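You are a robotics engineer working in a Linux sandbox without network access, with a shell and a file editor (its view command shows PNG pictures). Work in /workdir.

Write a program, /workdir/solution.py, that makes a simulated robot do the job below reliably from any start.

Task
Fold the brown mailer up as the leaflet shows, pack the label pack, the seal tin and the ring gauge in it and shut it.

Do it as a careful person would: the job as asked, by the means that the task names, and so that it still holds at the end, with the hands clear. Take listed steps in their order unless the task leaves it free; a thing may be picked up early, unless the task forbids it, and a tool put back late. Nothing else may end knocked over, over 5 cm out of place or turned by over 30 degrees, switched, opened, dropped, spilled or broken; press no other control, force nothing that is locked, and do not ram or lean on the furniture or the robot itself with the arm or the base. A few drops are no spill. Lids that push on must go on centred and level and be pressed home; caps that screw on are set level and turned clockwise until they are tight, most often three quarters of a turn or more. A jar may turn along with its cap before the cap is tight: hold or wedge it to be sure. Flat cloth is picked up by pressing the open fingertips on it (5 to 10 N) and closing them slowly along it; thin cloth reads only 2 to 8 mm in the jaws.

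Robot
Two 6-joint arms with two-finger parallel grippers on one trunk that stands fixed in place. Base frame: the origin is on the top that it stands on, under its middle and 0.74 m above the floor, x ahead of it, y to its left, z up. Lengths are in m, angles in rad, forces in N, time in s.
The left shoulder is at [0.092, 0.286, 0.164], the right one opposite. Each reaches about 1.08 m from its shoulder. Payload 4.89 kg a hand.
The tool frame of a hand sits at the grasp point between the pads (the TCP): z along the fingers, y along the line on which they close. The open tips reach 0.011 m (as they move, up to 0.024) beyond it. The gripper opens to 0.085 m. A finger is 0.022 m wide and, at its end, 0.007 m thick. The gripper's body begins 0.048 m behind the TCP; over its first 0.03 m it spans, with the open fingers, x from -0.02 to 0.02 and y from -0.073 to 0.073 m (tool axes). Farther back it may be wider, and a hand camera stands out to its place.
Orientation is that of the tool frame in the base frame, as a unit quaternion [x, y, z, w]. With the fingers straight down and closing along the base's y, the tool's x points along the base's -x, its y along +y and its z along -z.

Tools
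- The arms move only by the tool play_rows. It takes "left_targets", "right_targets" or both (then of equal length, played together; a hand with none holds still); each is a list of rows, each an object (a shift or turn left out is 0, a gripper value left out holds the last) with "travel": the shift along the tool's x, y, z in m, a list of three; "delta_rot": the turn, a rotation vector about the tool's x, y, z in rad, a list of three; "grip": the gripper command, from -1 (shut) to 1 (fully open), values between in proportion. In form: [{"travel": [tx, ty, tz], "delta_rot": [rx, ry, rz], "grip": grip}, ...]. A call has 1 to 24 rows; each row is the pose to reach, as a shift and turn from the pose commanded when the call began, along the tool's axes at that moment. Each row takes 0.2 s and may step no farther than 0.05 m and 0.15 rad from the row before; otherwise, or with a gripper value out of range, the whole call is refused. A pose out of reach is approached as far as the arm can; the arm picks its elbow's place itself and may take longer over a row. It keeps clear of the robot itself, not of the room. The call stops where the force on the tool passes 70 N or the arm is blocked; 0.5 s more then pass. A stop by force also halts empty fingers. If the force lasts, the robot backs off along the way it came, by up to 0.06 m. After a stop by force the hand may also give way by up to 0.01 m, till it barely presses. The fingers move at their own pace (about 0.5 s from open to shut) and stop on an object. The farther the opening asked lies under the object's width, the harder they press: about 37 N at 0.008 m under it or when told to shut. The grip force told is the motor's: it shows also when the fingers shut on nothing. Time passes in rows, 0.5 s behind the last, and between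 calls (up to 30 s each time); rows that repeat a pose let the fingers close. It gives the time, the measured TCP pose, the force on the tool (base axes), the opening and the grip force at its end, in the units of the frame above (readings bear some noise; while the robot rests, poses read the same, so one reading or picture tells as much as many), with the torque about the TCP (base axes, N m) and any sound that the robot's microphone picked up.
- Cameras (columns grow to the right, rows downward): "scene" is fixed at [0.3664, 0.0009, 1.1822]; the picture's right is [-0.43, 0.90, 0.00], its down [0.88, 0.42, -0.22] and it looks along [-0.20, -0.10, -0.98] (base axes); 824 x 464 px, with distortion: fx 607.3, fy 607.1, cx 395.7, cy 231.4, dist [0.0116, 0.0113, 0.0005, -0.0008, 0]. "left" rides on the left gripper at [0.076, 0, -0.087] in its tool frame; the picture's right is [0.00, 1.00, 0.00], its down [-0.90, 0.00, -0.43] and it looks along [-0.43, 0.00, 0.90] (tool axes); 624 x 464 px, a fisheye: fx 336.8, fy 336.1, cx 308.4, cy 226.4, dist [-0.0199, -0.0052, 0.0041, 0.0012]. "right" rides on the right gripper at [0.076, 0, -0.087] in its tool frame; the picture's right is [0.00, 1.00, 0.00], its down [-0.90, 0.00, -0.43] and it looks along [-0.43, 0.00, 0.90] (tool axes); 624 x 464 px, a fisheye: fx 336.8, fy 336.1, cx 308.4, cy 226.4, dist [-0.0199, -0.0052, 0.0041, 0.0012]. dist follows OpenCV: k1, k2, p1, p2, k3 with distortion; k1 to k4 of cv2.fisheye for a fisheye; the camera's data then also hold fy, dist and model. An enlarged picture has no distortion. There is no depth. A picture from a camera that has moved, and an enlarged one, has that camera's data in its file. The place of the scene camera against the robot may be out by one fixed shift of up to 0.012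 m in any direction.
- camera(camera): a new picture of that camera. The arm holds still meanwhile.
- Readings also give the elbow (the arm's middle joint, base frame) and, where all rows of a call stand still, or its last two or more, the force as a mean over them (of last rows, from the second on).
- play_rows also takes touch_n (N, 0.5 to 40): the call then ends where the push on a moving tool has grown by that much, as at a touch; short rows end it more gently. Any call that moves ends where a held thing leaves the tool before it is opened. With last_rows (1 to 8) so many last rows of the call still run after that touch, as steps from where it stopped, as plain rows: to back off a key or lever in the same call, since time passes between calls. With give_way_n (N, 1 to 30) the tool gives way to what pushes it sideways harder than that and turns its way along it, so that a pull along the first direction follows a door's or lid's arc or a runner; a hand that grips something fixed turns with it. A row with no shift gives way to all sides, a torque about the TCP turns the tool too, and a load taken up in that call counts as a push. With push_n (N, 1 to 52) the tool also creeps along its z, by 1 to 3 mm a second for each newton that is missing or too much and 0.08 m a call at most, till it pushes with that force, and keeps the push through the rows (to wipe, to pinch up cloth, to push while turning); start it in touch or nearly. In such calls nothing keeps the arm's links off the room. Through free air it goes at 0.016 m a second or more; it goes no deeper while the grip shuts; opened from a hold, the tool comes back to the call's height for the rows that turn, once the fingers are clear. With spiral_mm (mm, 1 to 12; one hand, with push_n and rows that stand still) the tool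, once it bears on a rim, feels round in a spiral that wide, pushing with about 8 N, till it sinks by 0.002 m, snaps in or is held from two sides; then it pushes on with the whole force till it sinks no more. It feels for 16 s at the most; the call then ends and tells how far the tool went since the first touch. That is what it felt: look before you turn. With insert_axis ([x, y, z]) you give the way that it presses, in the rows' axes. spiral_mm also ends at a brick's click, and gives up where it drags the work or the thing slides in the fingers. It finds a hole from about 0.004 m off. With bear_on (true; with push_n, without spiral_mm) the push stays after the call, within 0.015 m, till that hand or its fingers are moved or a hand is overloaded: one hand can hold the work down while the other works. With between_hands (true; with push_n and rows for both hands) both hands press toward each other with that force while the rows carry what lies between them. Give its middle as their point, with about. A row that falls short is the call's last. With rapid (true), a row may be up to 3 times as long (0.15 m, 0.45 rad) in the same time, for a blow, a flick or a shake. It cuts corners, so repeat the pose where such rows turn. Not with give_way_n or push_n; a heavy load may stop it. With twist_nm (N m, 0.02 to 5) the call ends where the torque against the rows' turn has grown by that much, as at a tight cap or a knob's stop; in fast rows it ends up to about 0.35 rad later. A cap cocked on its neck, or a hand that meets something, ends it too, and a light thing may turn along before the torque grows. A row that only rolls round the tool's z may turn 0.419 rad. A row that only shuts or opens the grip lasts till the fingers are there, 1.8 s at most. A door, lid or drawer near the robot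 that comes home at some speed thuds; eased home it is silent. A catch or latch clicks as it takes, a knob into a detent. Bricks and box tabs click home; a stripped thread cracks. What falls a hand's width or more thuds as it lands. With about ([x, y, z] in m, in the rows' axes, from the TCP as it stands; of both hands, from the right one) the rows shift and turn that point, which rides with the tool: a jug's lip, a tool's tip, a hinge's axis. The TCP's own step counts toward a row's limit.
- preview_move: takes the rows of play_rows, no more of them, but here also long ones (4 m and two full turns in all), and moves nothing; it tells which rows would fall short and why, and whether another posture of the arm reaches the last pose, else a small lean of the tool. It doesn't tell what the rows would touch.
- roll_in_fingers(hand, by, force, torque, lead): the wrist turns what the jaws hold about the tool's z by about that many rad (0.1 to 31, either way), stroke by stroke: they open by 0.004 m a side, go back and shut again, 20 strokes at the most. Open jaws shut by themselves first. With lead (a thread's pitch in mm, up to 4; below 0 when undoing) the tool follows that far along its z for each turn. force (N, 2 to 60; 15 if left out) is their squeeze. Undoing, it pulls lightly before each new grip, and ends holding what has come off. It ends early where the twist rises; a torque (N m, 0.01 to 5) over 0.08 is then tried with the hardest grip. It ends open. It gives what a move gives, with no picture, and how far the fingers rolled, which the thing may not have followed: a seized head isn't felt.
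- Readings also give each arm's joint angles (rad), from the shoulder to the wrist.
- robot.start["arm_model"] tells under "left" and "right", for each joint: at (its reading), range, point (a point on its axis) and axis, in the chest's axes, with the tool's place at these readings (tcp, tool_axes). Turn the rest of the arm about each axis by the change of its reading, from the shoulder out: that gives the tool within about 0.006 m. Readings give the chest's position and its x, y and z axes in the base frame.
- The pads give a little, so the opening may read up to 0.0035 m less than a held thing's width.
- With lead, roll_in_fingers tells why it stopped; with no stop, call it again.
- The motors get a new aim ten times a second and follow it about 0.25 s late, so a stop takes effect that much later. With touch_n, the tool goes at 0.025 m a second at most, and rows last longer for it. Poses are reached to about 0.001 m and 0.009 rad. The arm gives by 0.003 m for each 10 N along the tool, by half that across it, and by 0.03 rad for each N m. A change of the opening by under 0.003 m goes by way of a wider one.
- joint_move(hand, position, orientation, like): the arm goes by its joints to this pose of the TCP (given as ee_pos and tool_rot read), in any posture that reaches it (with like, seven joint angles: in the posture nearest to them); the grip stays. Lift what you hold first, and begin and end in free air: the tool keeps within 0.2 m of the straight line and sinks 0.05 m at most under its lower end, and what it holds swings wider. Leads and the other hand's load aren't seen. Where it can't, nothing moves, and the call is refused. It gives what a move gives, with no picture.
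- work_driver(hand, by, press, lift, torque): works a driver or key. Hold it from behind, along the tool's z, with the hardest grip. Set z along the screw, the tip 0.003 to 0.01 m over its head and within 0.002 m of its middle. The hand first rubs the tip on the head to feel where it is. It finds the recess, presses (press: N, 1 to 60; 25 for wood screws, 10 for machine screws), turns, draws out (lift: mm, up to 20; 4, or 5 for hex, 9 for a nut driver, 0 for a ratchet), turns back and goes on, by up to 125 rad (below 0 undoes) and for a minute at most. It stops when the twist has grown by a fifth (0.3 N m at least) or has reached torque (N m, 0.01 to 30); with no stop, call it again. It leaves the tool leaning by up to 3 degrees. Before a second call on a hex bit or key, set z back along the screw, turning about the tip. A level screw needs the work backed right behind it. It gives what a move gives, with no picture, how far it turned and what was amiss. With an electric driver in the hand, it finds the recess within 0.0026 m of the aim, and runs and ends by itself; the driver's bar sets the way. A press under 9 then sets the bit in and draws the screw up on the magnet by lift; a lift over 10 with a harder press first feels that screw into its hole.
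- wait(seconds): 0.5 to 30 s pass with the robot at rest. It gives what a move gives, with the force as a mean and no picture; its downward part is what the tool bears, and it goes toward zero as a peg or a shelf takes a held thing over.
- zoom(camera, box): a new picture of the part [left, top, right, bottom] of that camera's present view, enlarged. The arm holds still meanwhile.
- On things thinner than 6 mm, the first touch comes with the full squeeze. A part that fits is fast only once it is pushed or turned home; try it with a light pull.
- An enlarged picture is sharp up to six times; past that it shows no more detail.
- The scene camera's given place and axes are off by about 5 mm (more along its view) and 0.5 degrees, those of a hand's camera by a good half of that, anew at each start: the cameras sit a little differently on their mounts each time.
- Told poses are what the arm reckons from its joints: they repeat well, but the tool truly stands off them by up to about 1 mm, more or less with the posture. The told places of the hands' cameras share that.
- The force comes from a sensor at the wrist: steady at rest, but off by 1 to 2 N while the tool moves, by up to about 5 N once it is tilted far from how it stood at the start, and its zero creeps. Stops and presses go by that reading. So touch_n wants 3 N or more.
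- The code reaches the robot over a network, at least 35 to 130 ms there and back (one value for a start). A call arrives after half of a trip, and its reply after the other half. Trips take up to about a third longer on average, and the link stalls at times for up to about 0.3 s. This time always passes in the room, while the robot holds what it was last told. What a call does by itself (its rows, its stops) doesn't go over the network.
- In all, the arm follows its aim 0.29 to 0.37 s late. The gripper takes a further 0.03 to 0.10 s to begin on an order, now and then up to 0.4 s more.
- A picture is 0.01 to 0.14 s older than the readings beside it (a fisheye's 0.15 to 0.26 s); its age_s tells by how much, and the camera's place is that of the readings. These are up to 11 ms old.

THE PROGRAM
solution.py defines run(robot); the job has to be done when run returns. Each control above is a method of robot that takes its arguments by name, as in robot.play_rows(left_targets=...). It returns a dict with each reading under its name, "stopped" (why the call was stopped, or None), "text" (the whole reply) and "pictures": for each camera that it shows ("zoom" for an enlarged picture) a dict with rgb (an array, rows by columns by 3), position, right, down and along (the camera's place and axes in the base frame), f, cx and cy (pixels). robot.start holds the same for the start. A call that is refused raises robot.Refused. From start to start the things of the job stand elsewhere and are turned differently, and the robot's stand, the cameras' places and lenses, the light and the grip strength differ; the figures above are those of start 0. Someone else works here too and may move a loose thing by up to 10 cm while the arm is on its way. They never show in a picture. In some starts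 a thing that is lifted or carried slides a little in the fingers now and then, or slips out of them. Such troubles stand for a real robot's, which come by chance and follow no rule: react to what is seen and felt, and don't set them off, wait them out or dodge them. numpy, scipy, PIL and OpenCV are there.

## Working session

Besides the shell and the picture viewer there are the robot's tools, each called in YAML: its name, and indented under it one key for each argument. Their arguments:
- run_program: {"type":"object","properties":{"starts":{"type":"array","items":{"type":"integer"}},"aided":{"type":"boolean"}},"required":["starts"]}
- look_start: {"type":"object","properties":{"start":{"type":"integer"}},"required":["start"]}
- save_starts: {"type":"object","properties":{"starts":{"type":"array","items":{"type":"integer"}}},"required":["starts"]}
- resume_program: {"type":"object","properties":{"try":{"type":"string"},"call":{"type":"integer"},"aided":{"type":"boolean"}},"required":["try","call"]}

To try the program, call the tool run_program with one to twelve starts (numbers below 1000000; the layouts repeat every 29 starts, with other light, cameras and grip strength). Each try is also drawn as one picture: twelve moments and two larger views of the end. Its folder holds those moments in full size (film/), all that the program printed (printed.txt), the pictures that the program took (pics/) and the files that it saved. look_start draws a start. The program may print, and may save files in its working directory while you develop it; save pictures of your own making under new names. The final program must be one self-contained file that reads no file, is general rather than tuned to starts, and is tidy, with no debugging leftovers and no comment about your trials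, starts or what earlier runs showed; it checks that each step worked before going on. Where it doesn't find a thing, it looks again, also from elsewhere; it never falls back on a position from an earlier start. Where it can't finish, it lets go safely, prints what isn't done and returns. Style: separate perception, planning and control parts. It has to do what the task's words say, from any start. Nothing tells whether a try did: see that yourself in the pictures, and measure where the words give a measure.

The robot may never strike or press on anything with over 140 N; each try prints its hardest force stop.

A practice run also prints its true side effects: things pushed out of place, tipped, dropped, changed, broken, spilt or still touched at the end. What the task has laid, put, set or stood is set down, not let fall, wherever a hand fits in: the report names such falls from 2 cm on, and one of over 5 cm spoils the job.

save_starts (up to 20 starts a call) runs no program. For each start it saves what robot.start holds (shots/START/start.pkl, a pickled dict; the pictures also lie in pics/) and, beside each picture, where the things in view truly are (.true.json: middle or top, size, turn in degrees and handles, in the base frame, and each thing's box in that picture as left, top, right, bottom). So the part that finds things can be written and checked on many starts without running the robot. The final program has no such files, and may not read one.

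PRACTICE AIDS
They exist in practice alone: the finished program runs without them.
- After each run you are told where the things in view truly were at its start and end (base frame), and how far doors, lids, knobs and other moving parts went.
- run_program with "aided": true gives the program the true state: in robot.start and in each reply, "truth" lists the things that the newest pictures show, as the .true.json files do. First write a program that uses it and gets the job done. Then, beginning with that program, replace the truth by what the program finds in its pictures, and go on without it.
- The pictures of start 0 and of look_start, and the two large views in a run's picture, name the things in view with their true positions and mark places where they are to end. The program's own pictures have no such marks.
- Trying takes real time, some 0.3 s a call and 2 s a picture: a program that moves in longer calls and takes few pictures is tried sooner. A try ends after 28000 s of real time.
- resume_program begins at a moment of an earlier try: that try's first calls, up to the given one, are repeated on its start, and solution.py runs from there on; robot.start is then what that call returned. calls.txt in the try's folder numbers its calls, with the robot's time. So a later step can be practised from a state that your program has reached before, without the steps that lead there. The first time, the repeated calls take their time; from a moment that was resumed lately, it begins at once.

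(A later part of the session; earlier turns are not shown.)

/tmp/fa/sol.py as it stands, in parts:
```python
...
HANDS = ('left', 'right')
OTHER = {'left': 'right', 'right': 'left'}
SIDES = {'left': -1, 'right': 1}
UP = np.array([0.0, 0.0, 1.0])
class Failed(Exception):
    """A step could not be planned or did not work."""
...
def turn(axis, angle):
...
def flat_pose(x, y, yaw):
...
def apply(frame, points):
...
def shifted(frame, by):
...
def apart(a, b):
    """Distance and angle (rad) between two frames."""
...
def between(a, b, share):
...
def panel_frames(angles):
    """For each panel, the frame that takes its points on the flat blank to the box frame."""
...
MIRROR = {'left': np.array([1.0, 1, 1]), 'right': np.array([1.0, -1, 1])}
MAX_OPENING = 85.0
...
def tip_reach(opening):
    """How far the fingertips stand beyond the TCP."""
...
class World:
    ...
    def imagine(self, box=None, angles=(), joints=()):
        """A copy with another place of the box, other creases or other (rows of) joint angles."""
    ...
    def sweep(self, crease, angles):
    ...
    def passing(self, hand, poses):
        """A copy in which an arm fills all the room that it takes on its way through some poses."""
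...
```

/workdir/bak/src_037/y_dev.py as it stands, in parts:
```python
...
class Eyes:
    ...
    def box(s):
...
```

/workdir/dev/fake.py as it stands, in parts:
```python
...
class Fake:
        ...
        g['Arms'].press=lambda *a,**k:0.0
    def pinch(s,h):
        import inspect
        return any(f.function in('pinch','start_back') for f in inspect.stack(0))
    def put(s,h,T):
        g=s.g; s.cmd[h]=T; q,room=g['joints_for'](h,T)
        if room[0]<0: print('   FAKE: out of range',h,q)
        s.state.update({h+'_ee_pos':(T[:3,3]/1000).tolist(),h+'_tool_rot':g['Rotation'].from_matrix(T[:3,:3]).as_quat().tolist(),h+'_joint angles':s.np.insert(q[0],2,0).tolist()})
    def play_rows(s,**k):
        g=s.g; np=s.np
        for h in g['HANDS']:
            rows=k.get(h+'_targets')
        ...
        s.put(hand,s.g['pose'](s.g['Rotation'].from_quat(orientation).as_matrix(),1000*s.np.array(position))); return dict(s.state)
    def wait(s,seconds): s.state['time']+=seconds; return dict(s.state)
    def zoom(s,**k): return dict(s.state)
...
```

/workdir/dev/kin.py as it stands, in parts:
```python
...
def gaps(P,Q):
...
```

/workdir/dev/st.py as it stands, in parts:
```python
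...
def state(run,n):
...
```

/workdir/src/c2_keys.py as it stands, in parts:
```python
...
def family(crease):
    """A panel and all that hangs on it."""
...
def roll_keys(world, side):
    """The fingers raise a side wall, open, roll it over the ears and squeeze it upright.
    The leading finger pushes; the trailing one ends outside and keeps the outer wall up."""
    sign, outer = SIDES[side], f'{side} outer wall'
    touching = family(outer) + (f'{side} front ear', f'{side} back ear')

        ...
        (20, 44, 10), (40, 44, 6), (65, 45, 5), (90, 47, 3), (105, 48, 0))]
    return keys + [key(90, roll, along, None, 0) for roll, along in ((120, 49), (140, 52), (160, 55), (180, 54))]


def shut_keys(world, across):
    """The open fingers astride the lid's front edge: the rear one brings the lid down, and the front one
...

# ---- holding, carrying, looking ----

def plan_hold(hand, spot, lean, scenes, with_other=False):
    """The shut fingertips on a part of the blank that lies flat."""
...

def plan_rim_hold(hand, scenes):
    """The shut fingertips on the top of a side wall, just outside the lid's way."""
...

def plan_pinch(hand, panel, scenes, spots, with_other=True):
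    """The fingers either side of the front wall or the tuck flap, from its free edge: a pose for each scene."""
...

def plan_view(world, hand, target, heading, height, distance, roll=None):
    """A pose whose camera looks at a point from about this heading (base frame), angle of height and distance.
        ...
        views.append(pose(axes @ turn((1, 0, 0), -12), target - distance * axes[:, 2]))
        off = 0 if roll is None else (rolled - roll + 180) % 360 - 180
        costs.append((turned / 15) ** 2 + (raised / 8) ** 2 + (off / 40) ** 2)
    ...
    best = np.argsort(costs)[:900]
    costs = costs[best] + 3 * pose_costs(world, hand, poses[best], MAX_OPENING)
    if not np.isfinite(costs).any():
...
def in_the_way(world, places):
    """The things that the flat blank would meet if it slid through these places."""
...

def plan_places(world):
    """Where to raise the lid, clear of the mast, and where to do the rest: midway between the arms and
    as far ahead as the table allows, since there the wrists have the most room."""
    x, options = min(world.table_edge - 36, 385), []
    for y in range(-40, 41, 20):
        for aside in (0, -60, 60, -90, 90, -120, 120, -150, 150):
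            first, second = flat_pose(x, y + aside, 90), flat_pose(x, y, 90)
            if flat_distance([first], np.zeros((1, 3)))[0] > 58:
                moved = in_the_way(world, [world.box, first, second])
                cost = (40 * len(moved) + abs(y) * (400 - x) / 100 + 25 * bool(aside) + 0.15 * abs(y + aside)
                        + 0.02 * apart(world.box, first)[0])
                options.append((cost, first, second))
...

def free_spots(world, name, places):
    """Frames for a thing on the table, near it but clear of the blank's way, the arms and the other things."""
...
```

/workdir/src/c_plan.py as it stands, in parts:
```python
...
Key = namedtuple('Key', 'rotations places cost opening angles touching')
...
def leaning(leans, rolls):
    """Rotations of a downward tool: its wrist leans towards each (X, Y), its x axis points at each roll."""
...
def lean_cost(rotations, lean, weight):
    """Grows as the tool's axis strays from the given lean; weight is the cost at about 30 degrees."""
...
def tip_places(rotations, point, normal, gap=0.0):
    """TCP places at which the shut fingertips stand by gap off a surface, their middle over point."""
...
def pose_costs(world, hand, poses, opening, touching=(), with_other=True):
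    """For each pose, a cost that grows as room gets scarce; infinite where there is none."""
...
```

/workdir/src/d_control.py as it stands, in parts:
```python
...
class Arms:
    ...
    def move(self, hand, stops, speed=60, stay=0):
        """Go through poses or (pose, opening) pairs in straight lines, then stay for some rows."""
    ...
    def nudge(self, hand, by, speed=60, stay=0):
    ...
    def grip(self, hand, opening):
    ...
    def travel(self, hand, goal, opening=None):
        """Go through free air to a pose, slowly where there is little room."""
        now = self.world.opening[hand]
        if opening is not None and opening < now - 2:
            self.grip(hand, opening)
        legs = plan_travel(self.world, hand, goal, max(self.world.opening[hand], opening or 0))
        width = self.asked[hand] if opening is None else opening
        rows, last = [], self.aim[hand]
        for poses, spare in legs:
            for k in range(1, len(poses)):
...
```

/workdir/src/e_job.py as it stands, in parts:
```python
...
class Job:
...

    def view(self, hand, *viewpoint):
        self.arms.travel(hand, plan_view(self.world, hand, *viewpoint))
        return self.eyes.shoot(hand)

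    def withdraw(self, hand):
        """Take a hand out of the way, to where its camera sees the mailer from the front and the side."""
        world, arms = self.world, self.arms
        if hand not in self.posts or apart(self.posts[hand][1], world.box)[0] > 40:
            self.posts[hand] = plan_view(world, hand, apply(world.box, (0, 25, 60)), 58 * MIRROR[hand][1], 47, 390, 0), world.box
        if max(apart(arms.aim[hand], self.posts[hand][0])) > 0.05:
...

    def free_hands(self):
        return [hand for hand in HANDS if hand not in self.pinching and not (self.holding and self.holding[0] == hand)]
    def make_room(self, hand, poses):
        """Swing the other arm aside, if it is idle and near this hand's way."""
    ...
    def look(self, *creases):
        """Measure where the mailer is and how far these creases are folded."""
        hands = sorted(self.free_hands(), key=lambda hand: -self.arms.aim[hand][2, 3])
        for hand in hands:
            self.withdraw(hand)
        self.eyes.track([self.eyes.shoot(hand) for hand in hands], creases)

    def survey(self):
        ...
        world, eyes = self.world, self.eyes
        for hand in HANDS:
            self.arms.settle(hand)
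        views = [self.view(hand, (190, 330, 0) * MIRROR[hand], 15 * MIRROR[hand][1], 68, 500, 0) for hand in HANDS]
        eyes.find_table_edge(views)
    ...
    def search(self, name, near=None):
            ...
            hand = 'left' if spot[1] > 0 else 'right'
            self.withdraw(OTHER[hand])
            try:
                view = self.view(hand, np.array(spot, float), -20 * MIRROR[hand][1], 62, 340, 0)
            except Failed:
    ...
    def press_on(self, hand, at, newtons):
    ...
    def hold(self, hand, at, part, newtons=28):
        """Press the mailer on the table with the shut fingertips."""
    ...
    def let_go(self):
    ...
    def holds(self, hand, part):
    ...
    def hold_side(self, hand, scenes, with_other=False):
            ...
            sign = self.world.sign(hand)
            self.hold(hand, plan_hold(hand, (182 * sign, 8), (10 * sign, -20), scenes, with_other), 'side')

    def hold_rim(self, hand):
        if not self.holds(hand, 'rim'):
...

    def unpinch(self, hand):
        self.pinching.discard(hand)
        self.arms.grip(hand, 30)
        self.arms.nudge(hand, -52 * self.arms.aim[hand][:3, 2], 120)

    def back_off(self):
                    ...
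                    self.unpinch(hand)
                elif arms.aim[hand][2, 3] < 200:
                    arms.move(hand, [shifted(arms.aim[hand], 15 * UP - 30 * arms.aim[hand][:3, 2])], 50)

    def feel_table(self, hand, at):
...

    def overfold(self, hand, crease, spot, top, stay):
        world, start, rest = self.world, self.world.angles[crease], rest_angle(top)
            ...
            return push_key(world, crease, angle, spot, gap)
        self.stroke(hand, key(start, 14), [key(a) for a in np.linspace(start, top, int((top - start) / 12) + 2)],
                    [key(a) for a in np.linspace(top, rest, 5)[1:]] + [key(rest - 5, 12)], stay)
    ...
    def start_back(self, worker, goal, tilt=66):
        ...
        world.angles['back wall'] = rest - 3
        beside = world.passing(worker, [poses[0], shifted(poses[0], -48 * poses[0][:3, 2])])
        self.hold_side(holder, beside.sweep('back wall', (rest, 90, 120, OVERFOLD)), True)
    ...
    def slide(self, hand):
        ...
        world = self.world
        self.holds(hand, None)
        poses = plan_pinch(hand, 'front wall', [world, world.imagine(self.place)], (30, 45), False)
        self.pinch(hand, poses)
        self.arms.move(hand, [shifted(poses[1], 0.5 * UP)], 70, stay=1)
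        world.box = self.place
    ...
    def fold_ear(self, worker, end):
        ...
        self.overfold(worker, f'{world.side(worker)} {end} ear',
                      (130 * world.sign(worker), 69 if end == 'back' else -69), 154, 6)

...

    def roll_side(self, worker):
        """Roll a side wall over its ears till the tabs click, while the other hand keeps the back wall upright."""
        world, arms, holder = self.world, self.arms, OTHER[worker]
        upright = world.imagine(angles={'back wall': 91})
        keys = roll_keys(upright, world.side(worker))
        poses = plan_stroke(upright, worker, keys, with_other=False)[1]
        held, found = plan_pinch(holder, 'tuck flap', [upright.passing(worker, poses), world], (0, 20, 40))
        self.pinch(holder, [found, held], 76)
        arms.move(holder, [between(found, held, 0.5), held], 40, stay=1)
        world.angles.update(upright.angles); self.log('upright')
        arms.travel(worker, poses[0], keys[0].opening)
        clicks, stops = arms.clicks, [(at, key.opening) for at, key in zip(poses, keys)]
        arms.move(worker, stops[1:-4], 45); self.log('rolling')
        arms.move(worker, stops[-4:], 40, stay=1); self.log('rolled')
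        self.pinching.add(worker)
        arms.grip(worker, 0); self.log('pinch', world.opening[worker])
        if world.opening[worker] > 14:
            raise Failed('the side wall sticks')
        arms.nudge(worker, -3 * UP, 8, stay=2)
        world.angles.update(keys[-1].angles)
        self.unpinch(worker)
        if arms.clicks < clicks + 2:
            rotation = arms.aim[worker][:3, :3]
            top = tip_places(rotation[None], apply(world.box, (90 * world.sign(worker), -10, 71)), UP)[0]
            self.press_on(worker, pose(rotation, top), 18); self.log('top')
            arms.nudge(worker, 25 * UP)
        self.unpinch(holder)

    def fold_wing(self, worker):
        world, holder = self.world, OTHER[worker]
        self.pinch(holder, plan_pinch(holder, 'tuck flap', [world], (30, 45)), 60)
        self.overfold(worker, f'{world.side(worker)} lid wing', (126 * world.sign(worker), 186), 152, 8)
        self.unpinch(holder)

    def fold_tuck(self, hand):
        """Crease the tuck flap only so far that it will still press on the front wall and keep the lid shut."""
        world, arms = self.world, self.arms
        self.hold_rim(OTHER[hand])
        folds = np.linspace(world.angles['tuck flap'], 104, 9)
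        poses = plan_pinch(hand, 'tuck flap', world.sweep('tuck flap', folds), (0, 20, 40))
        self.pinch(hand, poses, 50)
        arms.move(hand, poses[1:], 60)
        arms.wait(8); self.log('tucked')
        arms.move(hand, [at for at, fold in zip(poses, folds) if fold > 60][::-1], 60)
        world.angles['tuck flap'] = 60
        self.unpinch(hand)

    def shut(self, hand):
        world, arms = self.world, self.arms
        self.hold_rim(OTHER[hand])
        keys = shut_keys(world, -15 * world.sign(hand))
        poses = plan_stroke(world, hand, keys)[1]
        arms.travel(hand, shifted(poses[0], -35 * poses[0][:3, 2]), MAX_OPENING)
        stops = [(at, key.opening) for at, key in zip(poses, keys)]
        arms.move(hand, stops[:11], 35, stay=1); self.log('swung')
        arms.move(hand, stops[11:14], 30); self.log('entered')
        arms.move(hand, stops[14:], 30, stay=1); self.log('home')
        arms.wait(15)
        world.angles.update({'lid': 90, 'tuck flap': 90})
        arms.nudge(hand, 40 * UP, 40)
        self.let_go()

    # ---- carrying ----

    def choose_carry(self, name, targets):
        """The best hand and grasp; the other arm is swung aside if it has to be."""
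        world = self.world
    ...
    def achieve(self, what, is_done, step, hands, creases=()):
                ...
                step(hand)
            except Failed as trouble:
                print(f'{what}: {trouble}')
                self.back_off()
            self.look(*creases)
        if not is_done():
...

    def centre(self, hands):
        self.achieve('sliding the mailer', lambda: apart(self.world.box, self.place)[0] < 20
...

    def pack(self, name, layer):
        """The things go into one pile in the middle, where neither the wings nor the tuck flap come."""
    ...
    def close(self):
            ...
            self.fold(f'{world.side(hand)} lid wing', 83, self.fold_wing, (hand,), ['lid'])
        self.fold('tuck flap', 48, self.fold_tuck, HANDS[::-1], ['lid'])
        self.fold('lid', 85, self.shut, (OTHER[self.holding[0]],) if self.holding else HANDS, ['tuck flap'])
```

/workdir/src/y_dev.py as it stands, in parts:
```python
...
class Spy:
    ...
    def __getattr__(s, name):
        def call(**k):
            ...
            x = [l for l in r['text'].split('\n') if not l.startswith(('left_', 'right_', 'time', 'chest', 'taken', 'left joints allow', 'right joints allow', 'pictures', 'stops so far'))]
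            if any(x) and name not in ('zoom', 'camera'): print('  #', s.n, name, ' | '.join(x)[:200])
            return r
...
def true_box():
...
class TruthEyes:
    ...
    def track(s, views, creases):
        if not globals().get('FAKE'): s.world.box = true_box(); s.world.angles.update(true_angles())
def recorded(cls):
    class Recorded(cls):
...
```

View /workdir/view/a.png

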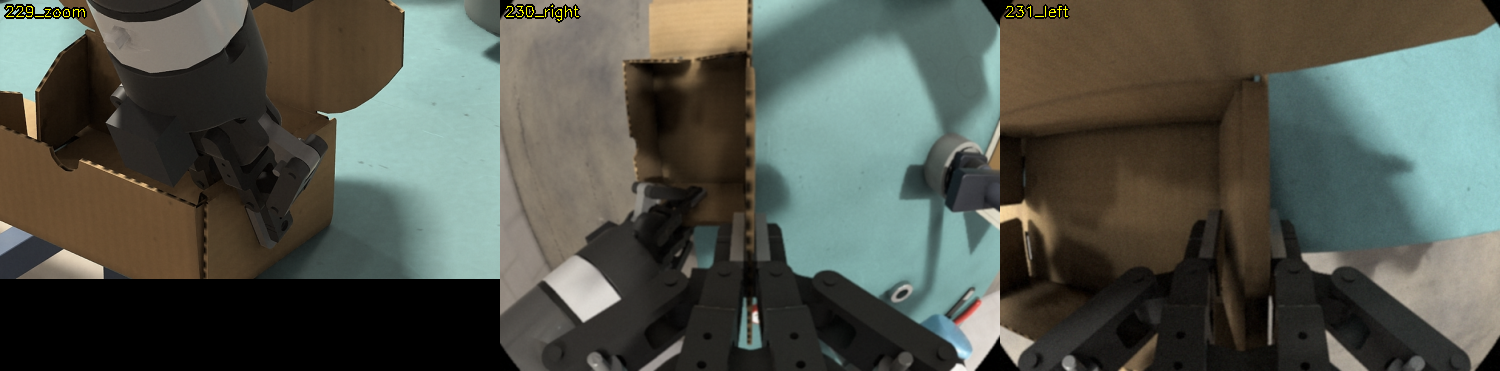

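```bash
cd /workdir; python3 - <<'EOF'
s=open('src/c2_keys.py').read()
s=s.replace('''    The leading finger pushes; the trailing one ends outside and keeps the outer wall up."""''','''    The leading finger pushes; the trailing one ends outside and keeps the outer wall up.
    At the end they rise, since the tabs would jam on the floor if the wall were dragged down."""''')
s=s.replace('''    return keys + [key(90, roll, along, None, 0) for roll, along in ((120, 49), (140, 52), (160, 55), (180, 54))]''','''    return keys + [key(90, roll, along, None, 0)
                   for roll, along in ((120, 50), (140, 56), (156, 58), (168, 53), (180, 46))]''')
a=s.index("def shut_keys"); b=s.index("# ---- holding, carrying")
s=s[:a]+'''def shut_keys(world, sign):
    """The open fingers astride the lid's front edge: the rear one brings the lid down, and the front one
    folds the tuck flap in, so that it enters behind the front wall. The hand leans to its own side (sign)."""
    def key(lid, tuck, on_lid, on_tuck=None, lean=0, opening=0, gaps=(0, 0)):
        angles = {'lid': lid, 'tuck flap': tuck}
        frames = panel_frames({**world.angles, **angles})
        rear = apply(frames['lid'], (0, 233 - on_lid, -gaps[0]))
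        span = opening * turn((1, 0, 0), -lean) @ (0, -1, 0)
        if on_tuck:
            span = apply(frames['tuck flap'], (0, 233 + on_tuck, -gaps[1])) - rear
        opening = np.linalg.norm(span)
        y, x = span / opening, np.array([1.0, 0, 0])
        rotations = np.array([turn(y, tilt) @ np.column_stack([x * flip, y * flip, np.cross(x, y)])
                              for tilt in range(-25, 26, 5) for flip in (1, -1)])
        z = rotations[:, :, 2]
        places = rear + span / 2 - tip_reach(opening) * z - 11 * abs(z[:, :1]) * np.cross(x, y)
        return Key(rotations, places, 30 * (z[:, 0] + 0.34 * sign) ** 2, opening, angles, ('lid', 'tuck flap'))
    start, rest = world.angles['lid'], world.angles['tuck flap']
    return ([key(start, rest, -10, 36, gaps=(11, 6)), key(start, 80, 12, 37, gaps=(7, 0))]
            + [key(start + (lid - start) * min(1, lid / 36), tuck, on_lid, on_tuck) for lid, tuck, on_lid, on_tuck in (
                (8, 82, 17, 39), (22, 84, 25, 40), (36, 88, 32, 40), (50, 96, 38, 40), (50, 110, 38, 38),
                (50, 124, 38, 36), (57, 123, 38, 35), (64, 118, 38, 32), (68, 114, 38, 30))]
            + [key(lid, tuck, 36, lean=lean, opening=opening) for lid, tuck, lean, opening in (
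                (69, 101, -17, 50), (72, 98, -3, 66), (80, 93, 0, 70), (87, 90, 0, 70), (93, 90, 0, 70))])


'''+s[b:]
s=s.replace("key(start + (lid - start) * min(1, lid / 36), tuck","key(max(lid, start), tuck")
a=s.index("def plan_rim_hold"); b=s.index("def plan_pinch")
s=s[:a]+'''def plan_rim_hold(world, hand):
    """The shut fingertips on the top of a side wall, just outside the lid's way."""
    sign = world.sign(hand)
    rotations = leaning([(sign * x, y) for x in (5, 10, 15, 20) for y in range(-20, 21, 10)], (0, 180))
    places = (sign * 99.0, -5, 70.5) - 24 * rotations[:, :, 2]
    key = Key(rotations, places, lean_cost(rotations, (sign * 12, 0), 2), 0, {},
              family(f'{world.side(hand)} outer wall'))
    return plan_fixed(hand, key, 'floor', [world.imagine(angles={'lid': lid}) for lid in (0, 25, 52)])[1][0]


def plan_seating(world, hand):
    """The shut fingertips on the top of a side wall, over the inner wall and between its tabs."""
    side = world.side(hand)
    rotations = leaning([(0, y) for y in range(-20, 1, 5)], (0, 180))
    places = tip_places(rotations, np.array([SIDES[side] * 86.0, -8, 71.5]), UP)
    key = Key(rotations, places, lean_cost(rotations, (0, 0), 4), 0, {},
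              (*family(f'{side} outer wall'), f'{side} front ear', f'{side} back ear'))
    return plan_fixed(hand, key, 'floor', [world], False)[1][0]


'''+s[b:]
s=s.replace("def plan_view(world, hand, target, heading, height, distance, roll=None):","def plan_view(world, hand, target, heading, height, distance, roll=0):")
s=s.replace("off = 0 if roll is None else (rolled - roll + 180) % 360 - 180","off = (rolled - roll + 180) % 360 - 180")
s=s.replace("pose_costs(world, hand, poses[best], MAX_OPENING)","pose_costs(world, hand, poses[best], MAX_OPENING, with_other=False)")
a=s.index("def plan_places"); b=s.index("def free_spots")
s=s[:a]+'''def plan_places(world):
    """Where to raise the lid, far enough ahead for it to clear the mast, and where to do the rest:
    about midway between the arms, and on the table by a good margin."""
    if world.table_edge < 340:
        raise Failed('the table has no room for the mailer')
    x = min(np.clip(world.table_edge - 55, 320, 370), world.table_edge - 36)
    options = [(flat_pose(max(x, 353), y, 90), flat_pose(x, y, 90)) for y in (0, -20, 20, -40, 40)]
    return min(options[:5 if x > 335 else 3], key=lambda places: len(in_the_way(world, [world.box, *places])))


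'''+s[b:]
open('src/c2_keys.py','w').write(s)

s=open('src/e_job.py').read()
s=s.replace('''    def view(self, hand, *viewpoint):
        self.arms.travel(hand, plan_view(self.world, hand, *viewpoint))
        return self.eyes.shoot(hand)
''','''    def view(self, hand, *viewpoint):
        at = plan_view(self.world, hand, *viewpoint)
        self.make_room(hand, [at])
        self.arms.travel(hand, at)
        return self.eyes.shoot(hand)
''')
s=s.replace('''            self.posts[hand] = plan_view(world, hand, apply(world.box, (0, 25, 60)), 58 * MIRROR[hand][1], 47, 390, 0), world.box''','''            middle = apply(world.box, (0, 25, 60))
            self.posts[hand] = plan_view(world, hand, middle, 58 * MIRROR[hand][1], 47, 390), world.box''')
s=s.replace('''    def free_hands(self):''','''    def withdraw_all(self):
        """Withdraw the free hands; one may have to wait for the other."""
        for hand in sorted(self.free_hands(), key=lambda hand: self.arms.aim[hand][1, 3] * MIRROR[hand][1]) * 2:
            with contextlib.suppress(Failed):
                self.withdraw(hand)

    def free_hands(self):''')
s=s.replace('''        hands = sorted(self.free_hands(), key=lambda hand: -self.arms.aim[hand][2, 3])
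        for hand in hands:
            self.withdraw(hand)
        self.eyes.track([self.eyes.shoot(hand) for hand in hands], creases)''','''        self.withdraw_all()
        self.eyes.track([self.eyes.shoot(hand) for hand in self.free_hands()], creases)''')
s=s.replace("15 * MIRROR[hand][1], 68, 500, 0)","15 * MIRROR[hand][1], 68, 500)")
s=s.replace('''            self.withdraw(OTHER[hand])
            try:
                view = self.view(hand, np.array(spot, float), -20 * MIRROR[hand][1], 62, 340, 0)''','''            self.withdraw_all()
            try:
                view = self.view(hand, np.array(spot, float), -20 * MIRROR[hand][1], 62, 340)''')
s=s.replace('''        for hand in HANDS:
            self.withdraw(hand)
        options = [(plan_carry''','''        self.withdraw_all()
        options = [(plan_carry''')
a=s.index("    def hold_rim"); b=s.index("    def pinch")
s=s[:a]+'''    def hold_rim(self, hand, poses):
        """Hold the box by a side wall, clear of the poses that the other hand will go through."""
        self.hold(hand, plan_rim_hold(self.world.passing(OTHER[hand], poses), hand), 'rim', 26)

'''+s[b:]
s=s.replace('''    def unpinch(self, hand):
        self.pinching.discard(hand)
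        self.arms.grip(hand, 30)
        self.arms.nudge(hand, -52 * self.arms.aim[hand][:3, 2], 120)
''','''    def unpinch(self, hand):
        self.pinching.discard(hand)
        self.arms.grip(hand, max(30, self.world.opening[hand] + 12))
        self.arms.nudge(hand, -68 * self.arms.aim[hand][:3, 2], 120)
''')
s=s.replace("shifted(poses[0], -48 * poses[0][:3, 2])])","shifted(poses[0], -68 * poses[0][:3, 2])])")
s=s.replace("int((top - start) / 12) + 2)]","int((top - start) / step) + 2)]").replace("def overfold(self, hand, crease, spot, top, stay):","def overfold(self, hand, crease, spot, top, stay, step=12):")
s=s.replace("69 if end == 'back' else -69), 154, 6)","69 if end == 'back' else -69), 154, 6, 6 if end == 'back' else 12)")
a=s.index("    def roll_side"); b=s.index("    def fold_wing")
s=s[:a]+'''    def roll_side(self, worker):
        """Roll a side wall over its ears, while the other hand keeps the back wall upright."""
        world, arms, holder = self.world, self.arms, OTHER[worker]
        upright = world.imagine(angles={'back wall': 91})
        keys = roll_keys(upright, world.side(worker))
        poses = plan_stroke(upright, worker, keys, with_other=False)[1]
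        held, found = plan_pinch(holder, 'tuck flap', [upright.passing(worker, poses), world], (0, 20, 40))
        self.pinch(holder, [found, held], 76)
        arms.move(holder, [between(found, held, 0.5), held], 40, stay=1)
        world.angles.update(upright.angles); self.log('upright')
        arms.travel(worker, poses[0], keys[0].opening)
        stops = [(at, key.opening) for at, key in zip(poses, keys)]
        arms.move(worker, stops[1:-5], 45); self.log('rolling')
        self.pinching.add(worker)
        arms.move(worker, stops[-5:], 30, stay=1); self.log('rolled')
        arms.grip(worker, 0); self.log('pinch', world.opening[worker])
        if world.opening[worker] > 13:
            arms.nudge(worker, 5 * UP, 8, stay=2); self.log('up', world.opening[worker])
            arms.nudge(worker, -5 * UP, 8)
        if world.opening[worker] > 13:
            raise Failed('the side wall sticks')
        arms.nudge(worker, -5 * UP, 8, stay=2); self.log('down')
        world.angles.update(keys[-1].angles)
        self.unpinch(worker)
        self.unpinch(holder)

    def seat_side(self, hand):
        """Press a rolled wall down, so that its tabs go home."""
        self.press_on(hand, plan_seating(self.world, hand), 22); self.log('top')
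        self.arms.nudge(hand, 25 * UP)

'''+s[b:]
a=s.index("    def fold_tuck"); b=s.index("    # ---- carrying")
s=s[:a]+'''    def fold_tuck(self, hand):
        """Crease the tuck flap only so far that it will still press on the front wall and keep the lid shut."""
        world, arms = self.world, self.arms
        folds = np.linspace(world.angles['tuck flap'], 104, 9)
        poses = plan_pinch(hand, 'tuck flap', world.sweep('tuck flap', folds), (20, 40), False)
        self.hold_rim(OTHER[hand], poses)
        self.pinch(hand, poses, 50)
        arms.move(hand, poses[1:], 60)
        arms.wait(8); self.log('tucked')
        arms.move(hand, [at for at, fold in zip(poses, folds) if fold > 60][::-1], 60)
        world.angles['tuck flap'] = 60
        self.unpinch(hand)
        self.let_go()

    def shut(self, hand):
        world, arms = self.world, self.arms
        keys = shut_keys(world, world.sign(hand))
        poses = plan_stroke(world, hand, keys, with_other=False)[1]
        self.hold_rim(OTHER[hand], poses)
        arms.travel(hand, shifted(poses[0], -30 * poses[0][:3, 2]), keys[0].opening)
        stops = [(at, key.opening) for at, key in zip(poses, keys)]
        arms.move(hand, stops[:2], 30, stay=1); self.log('astride')
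        arms.move(hand, stops[2:5], 30, stay=1); self.log('36')
        arms.move(hand, stops[5:8], 30, stay=1); self.log('swung')
        arms.move(hand, stops[8:11], 30); self.log('entered')
        arms.move(hand, stops[11:], 30, stay=1); self.log('home')
        arms.wait(15)
        world.angles.update({'lid': 90, 'tuck flap': 90})
        arms.nudge(hand, 40 * UP, 40)
        self.let_go()

'''+s[b:]
s=s.replace('''            except Failed as trouble:
                print(f'{what}: {trouble}')
                self.back_off()
''','''            except Failed as trouble:
                print(f'{what}: {trouble}')
                self.back_off()
''')
s=s.replace('''                elif arms.aim[hand][2, 3] < 200:
                    arms.move(hand, [shifted(arms.aim[hand], 15 * UP - 30 * arms.aim[hand][:3, 2])], 50)
''','''                elif arms.aim[hand][2, 3] < 230:
                    if self.world.opening[hand] > 2:
                        arms.grip(hand, min(self.world.opening[hand] + 20, MAX_OPENING))
                    arms.move(hand, [shifted(arms.aim[hand], 15 * UP - 30 * arms.aim[hand][:3, 2])], 50)
        if self.holding and self.holding[2] == 'rim':
            self.let_go()
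''')
a=s.index("    def centre"); b=s.index("    def pack(")
s=s[:a]+'''    def centre(self, hands, within=15):
        self.achieve('sliding the mailer', lambda: apart(self.world.box, self.place)[0] < within
                     and apart(self.world.box, self.place)[1] < 0.08, self.slide, hands)

    def lock_side(self, hand):
        world, clicks = self.world, self.arms.clicks
        outer, top, inner = family(f'{world.side(hand)} outer wall')

        def is_rolled():
            return world.angles[outer] > 80 and world.angles[top] + world.angles[inner] > 160
        self.fold(outer, 14, self.start_side, (OTHER[hand],), ['front wall', 'back wall'])
        self.achieve(f'locking the {outer}', lambda: is_rolled() and self.arms.clicks >= clicks + 2,
                     lambda _: self.seat_side(hand) if is_rolled() else self.roll_side(hand), (hand,),
                     [outer, top, inner, 'back wall', 'lid'])

    def raise_walls(self):
        world = self.world
        first, self.place = plan_places(world); print('  places', first[:2, 3], self.place[:2, 3])
        self.clear_way([world.box, first, self.place])
        hands = HANDS if world.box[1, 3] < 0 else HANDS[::-1]
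        self.fold('front wall', 45, self.start_front, hands)
        hands = HANDS if first[1, 3] < 0 else HANDS[::-1]
        self.fold('back wall', 14, lambda hand: self.start_back(hand, first), hands, ['front wall'])
        hands = (OTHER[self.holding[0]], self.holding[0]) if self.holding else hands
        self.fold('back wall', 72, self.overfold_back, hands)
        self.centre(hands)
        self.fold('front wall', 76, self.overfold_front, hands)
        for hand in hands:
            for end in ('back', 'front'):
                self.fold(f'{world.side(hand)} {end} ear', 80, lambda _: self.fold_ear(hand, end), (hand,),
                          [f'{end} wall'])
        self.let_go()
        self.look('front wall', 'back wall')
        for hand in hands:
            self.lock_side(hand)

'''+s[b:]
s=s.replace('''        self.fold('tuck flap', 48, self.fold_tuck, HANDS[::-1], ['lid'])
        self.fold('lid', 85, self.shut, (OTHER[self.holding[0]],) if self.holding else HANDS, ['tuck flap'])''','''        self.fold('tuck flap', 48, self.fold_tuck, HANDS[::-1], ['lid'])
        self.fold('lid', 85, self.shut, HANDS[::-1], ['tuck flap'])''')
s=s.replace('''            self.hold(hand, plan_hold(hand, (182 * sign, 8), (10 * sign, -20), scenes, with_other), 'side')''','''            spot = 182 * sign, np.clip(self.world.box[0, 3] + 42 - self.world.table_edge, 8, 38)
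            self.hold(hand, plan_hold(hand, spot, (10 * sign, -20), scenes, with_other), 'side')''')
s=s.replace('''        self.holds(hand, None)
        poses = plan_pinch(hand, 'front wall', [world, world.imagine(self.place)], (30, 45), False)
        self.pinch(hand, poses)
''','''        self.holds(OTHER[hand], 'side')
        poses = plan_pinch(hand, 'front wall', [world, world.imagine(self.place)], (30, 45), bool(self.holding))
        self.pinch(hand, poses)
        self.let_go()
''')
open('src/e_job.py','w').write(s)

s=open('src/d_control.py').read()
s=s.replace('''        if opening is not None and opening < now - 2:
            self.grip(hand, opening)
''','''        if opening is not None and opening < now - 2:
            self.grip(hand, opening)
            if self.world.opening[hand] > opening + 2:
                self.grip(hand, now)
                raise Failed(f'the {hand} fingers are not clear')
''')
open('src/d_control.py','w').write(s)
s=open('dev/fake.py').read()
s=s.replace("    def pinch(s,h):\n        import inspect\n        return any(f.function in('pinch','start_back') for f in inspect.stack(0))","    def pinch(s,h):\n        import inspect\n        names=[f.function for f in inspect.stack(0)]\n        if 'roll_side' in names and 'nudge' in names: s.state['text']='click'\n        return ('pinch' in names or 'start_back' in names) and 'travel' not in names")
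s=s.replace("    def play_rows(s,**k):\n","    def play_rows(s,**k):\n        s.state['text']=''\n").replace("s.state['text']='click'","s.state['text']='click click'")
s=s.replace("    def wait(s,seconds): s.state","    def wait(s,seconds): s.state['text']=''; s.state")
open('dev/fake.py','w').write(s)
s=open('src/y_dev.py').read()
s=s.replace('''        if not globals().get('FAKE'): s.world.box = true_box(); s.world.angles.update(true_angles())''','''        if not globals().get('FAKE'): s.world.box = true_box(); s.world.angles.update(true_angles())
        elif 'ear' in STEP[0] or 'front wall' in STEP[0] and s.world.angles['back wall'] > 50: s.world.angles.update({'back wall': 71, 'front wall': 81})''')
s=s.replace("if any(x) and name not in","if any(x) and not globals().get('FAKE') and name not in")
open('src/y_dev.py','w').write(s)
EOF
dev/B; export OMP_NUM_THREADS=1; (WHY=1 python3 dev/fake.py 0 > /tmp/o0 2>&1 &); WHY=1 python3 dev/fake.py 6 2>&1 | cut -c1-170 | tail -32 | uniq; sleep 3; cut -c1-170 /tmp/o0 | uniq | tail -12
```

```text
  fixed right front wall 0.9 (0,-23|0) [-60. -69.  31.]
  fixed left floor 1.5 (20,0|90) [ 55. 104.   5.]
  fixed left floor 0.3 (10,-20|105) [182.   8.   8.]
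== 2 folding the back wall 56
  plan right 22.5 (-10,0|180) (-10,10|180) (-10,10|165) (-10,10|150) (0,10|150) (0,10|135) (0,20|135) (-10,20|135)
== 3 sliding the mailer 68
== 4 folding the front wall 68
  plan right 10.9 (-10,-40|75) (0,-30|90)
== 5 folding the left back ear 76
  why the right hand has no room at pose 8 of 33 {'left back ear': np.float64(35.53846153846154)} reachable 2337
     (-50,-10|120) {}
     (-50,-10|-60) {}
     (-50,-20|135) {}
folding the left back ear: the right hand has no room at pose 8 of 33
  why the right hand has no room at pose 8 of 33 {'left back ear': np.float64(35.53846153846154)} reachable 2337
     (-50,-10|120) {}
     (-50,-10|-60) {}
     (-50,-20|135) {}
folding the left back ear: the right hand has no room at pose 8 of 33
  why the right hand has no room at pose 8 of 33 {'left back ear': np.float64(35.53846153846154)} reachable 2337
     (-50,-10|120) {}
     (-50,-10|-60) {}
     (-50,-20|135) {}
folding the left back ear: the right hand has no room at pose 8 of 33
  why the right hand has no room at pose 8 of 33 {'left back ear': np.float64(35.53846153846154)} reachable 2337
     (-50,-10|120) {}
     (-50,-10|-60) {}
     (-50,-20|135) {}
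folding the left back ear: the right hand has no room at pose 8 of 33
Giving up: folding the left back ear did not work. Not done: fold the mailer up; pack the label pack; pack the seal tin; pack the ring gauge; shut the mailer
BRIEF 3:stmx0 5:ftlbex4 last 5 folding the left back ear
MB 157 cpu 14.4 sim 170
     (-50,-20|135) {}
     (-50,-20|-45) {}
     (-50,-20|-90) {}
folding the left back ear: the right hand has no room at pose 8 of 33
  why the right hand has no room at pose 8 of 33 {'left back ear': np.float64(35.53846153846154)} reachable 2249
     (-50,-20|135) {}
     (-50,-20|-45) {}
     (-50,-20|-90) {}
folding the left back ear: the right hand has no room at pose 8 of 33
Giving up: folding the left back ear did not work. Not done: fold the mailer up; pack the label pack; pack the seal tin; pack the ring gauge; shut the mailer
BRIEF 5:ftlbex4 last 5 folding the left back ear
MB 155 cpu 13.4 sim 210
```

```bash
cd /workdir; wc -l src/*.py dev/*
```

```text
   324 src/a_model.py
   265 src/c2_keys.py
   215 src/c_plan.py
   133 src/d_control.py
   558 src/e_job.py
   192 src/y_dev.py
    19 src/z_run.py
     4 dev/B
     2 dev/F
     5 dev/FA
     5 dev/R
    20 dev/a1.py
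     8 dev/a2.py
    23 dev/an7.py
     2 dev/b
    23 dev/cam.py
     9 dev/e1.py
    34 dev/e2.py
    15 dev/e3.py
    27 dev/e4.py
    17 dev/e5.py
    11 dev/e6.py
    27 dev/e7.py
    47 dev/e8.py
    47 dev/fake.py
    50 dev/feas.py
    22 dev/g1.py
    22 dev/geom.py
    14 dev/grect.py
    49 dev/kin.py
     9 dev/layouts.py
    78 dev/lib0.py
    17 dev/m.py
    12 dev/maps.py
    17 dev/overview.py
    22 dev/r1.py
     6 dev/r2.py
    20 dev/r3.py
     8 dev/st.py
     1 dev/t.py
  2379 total
```

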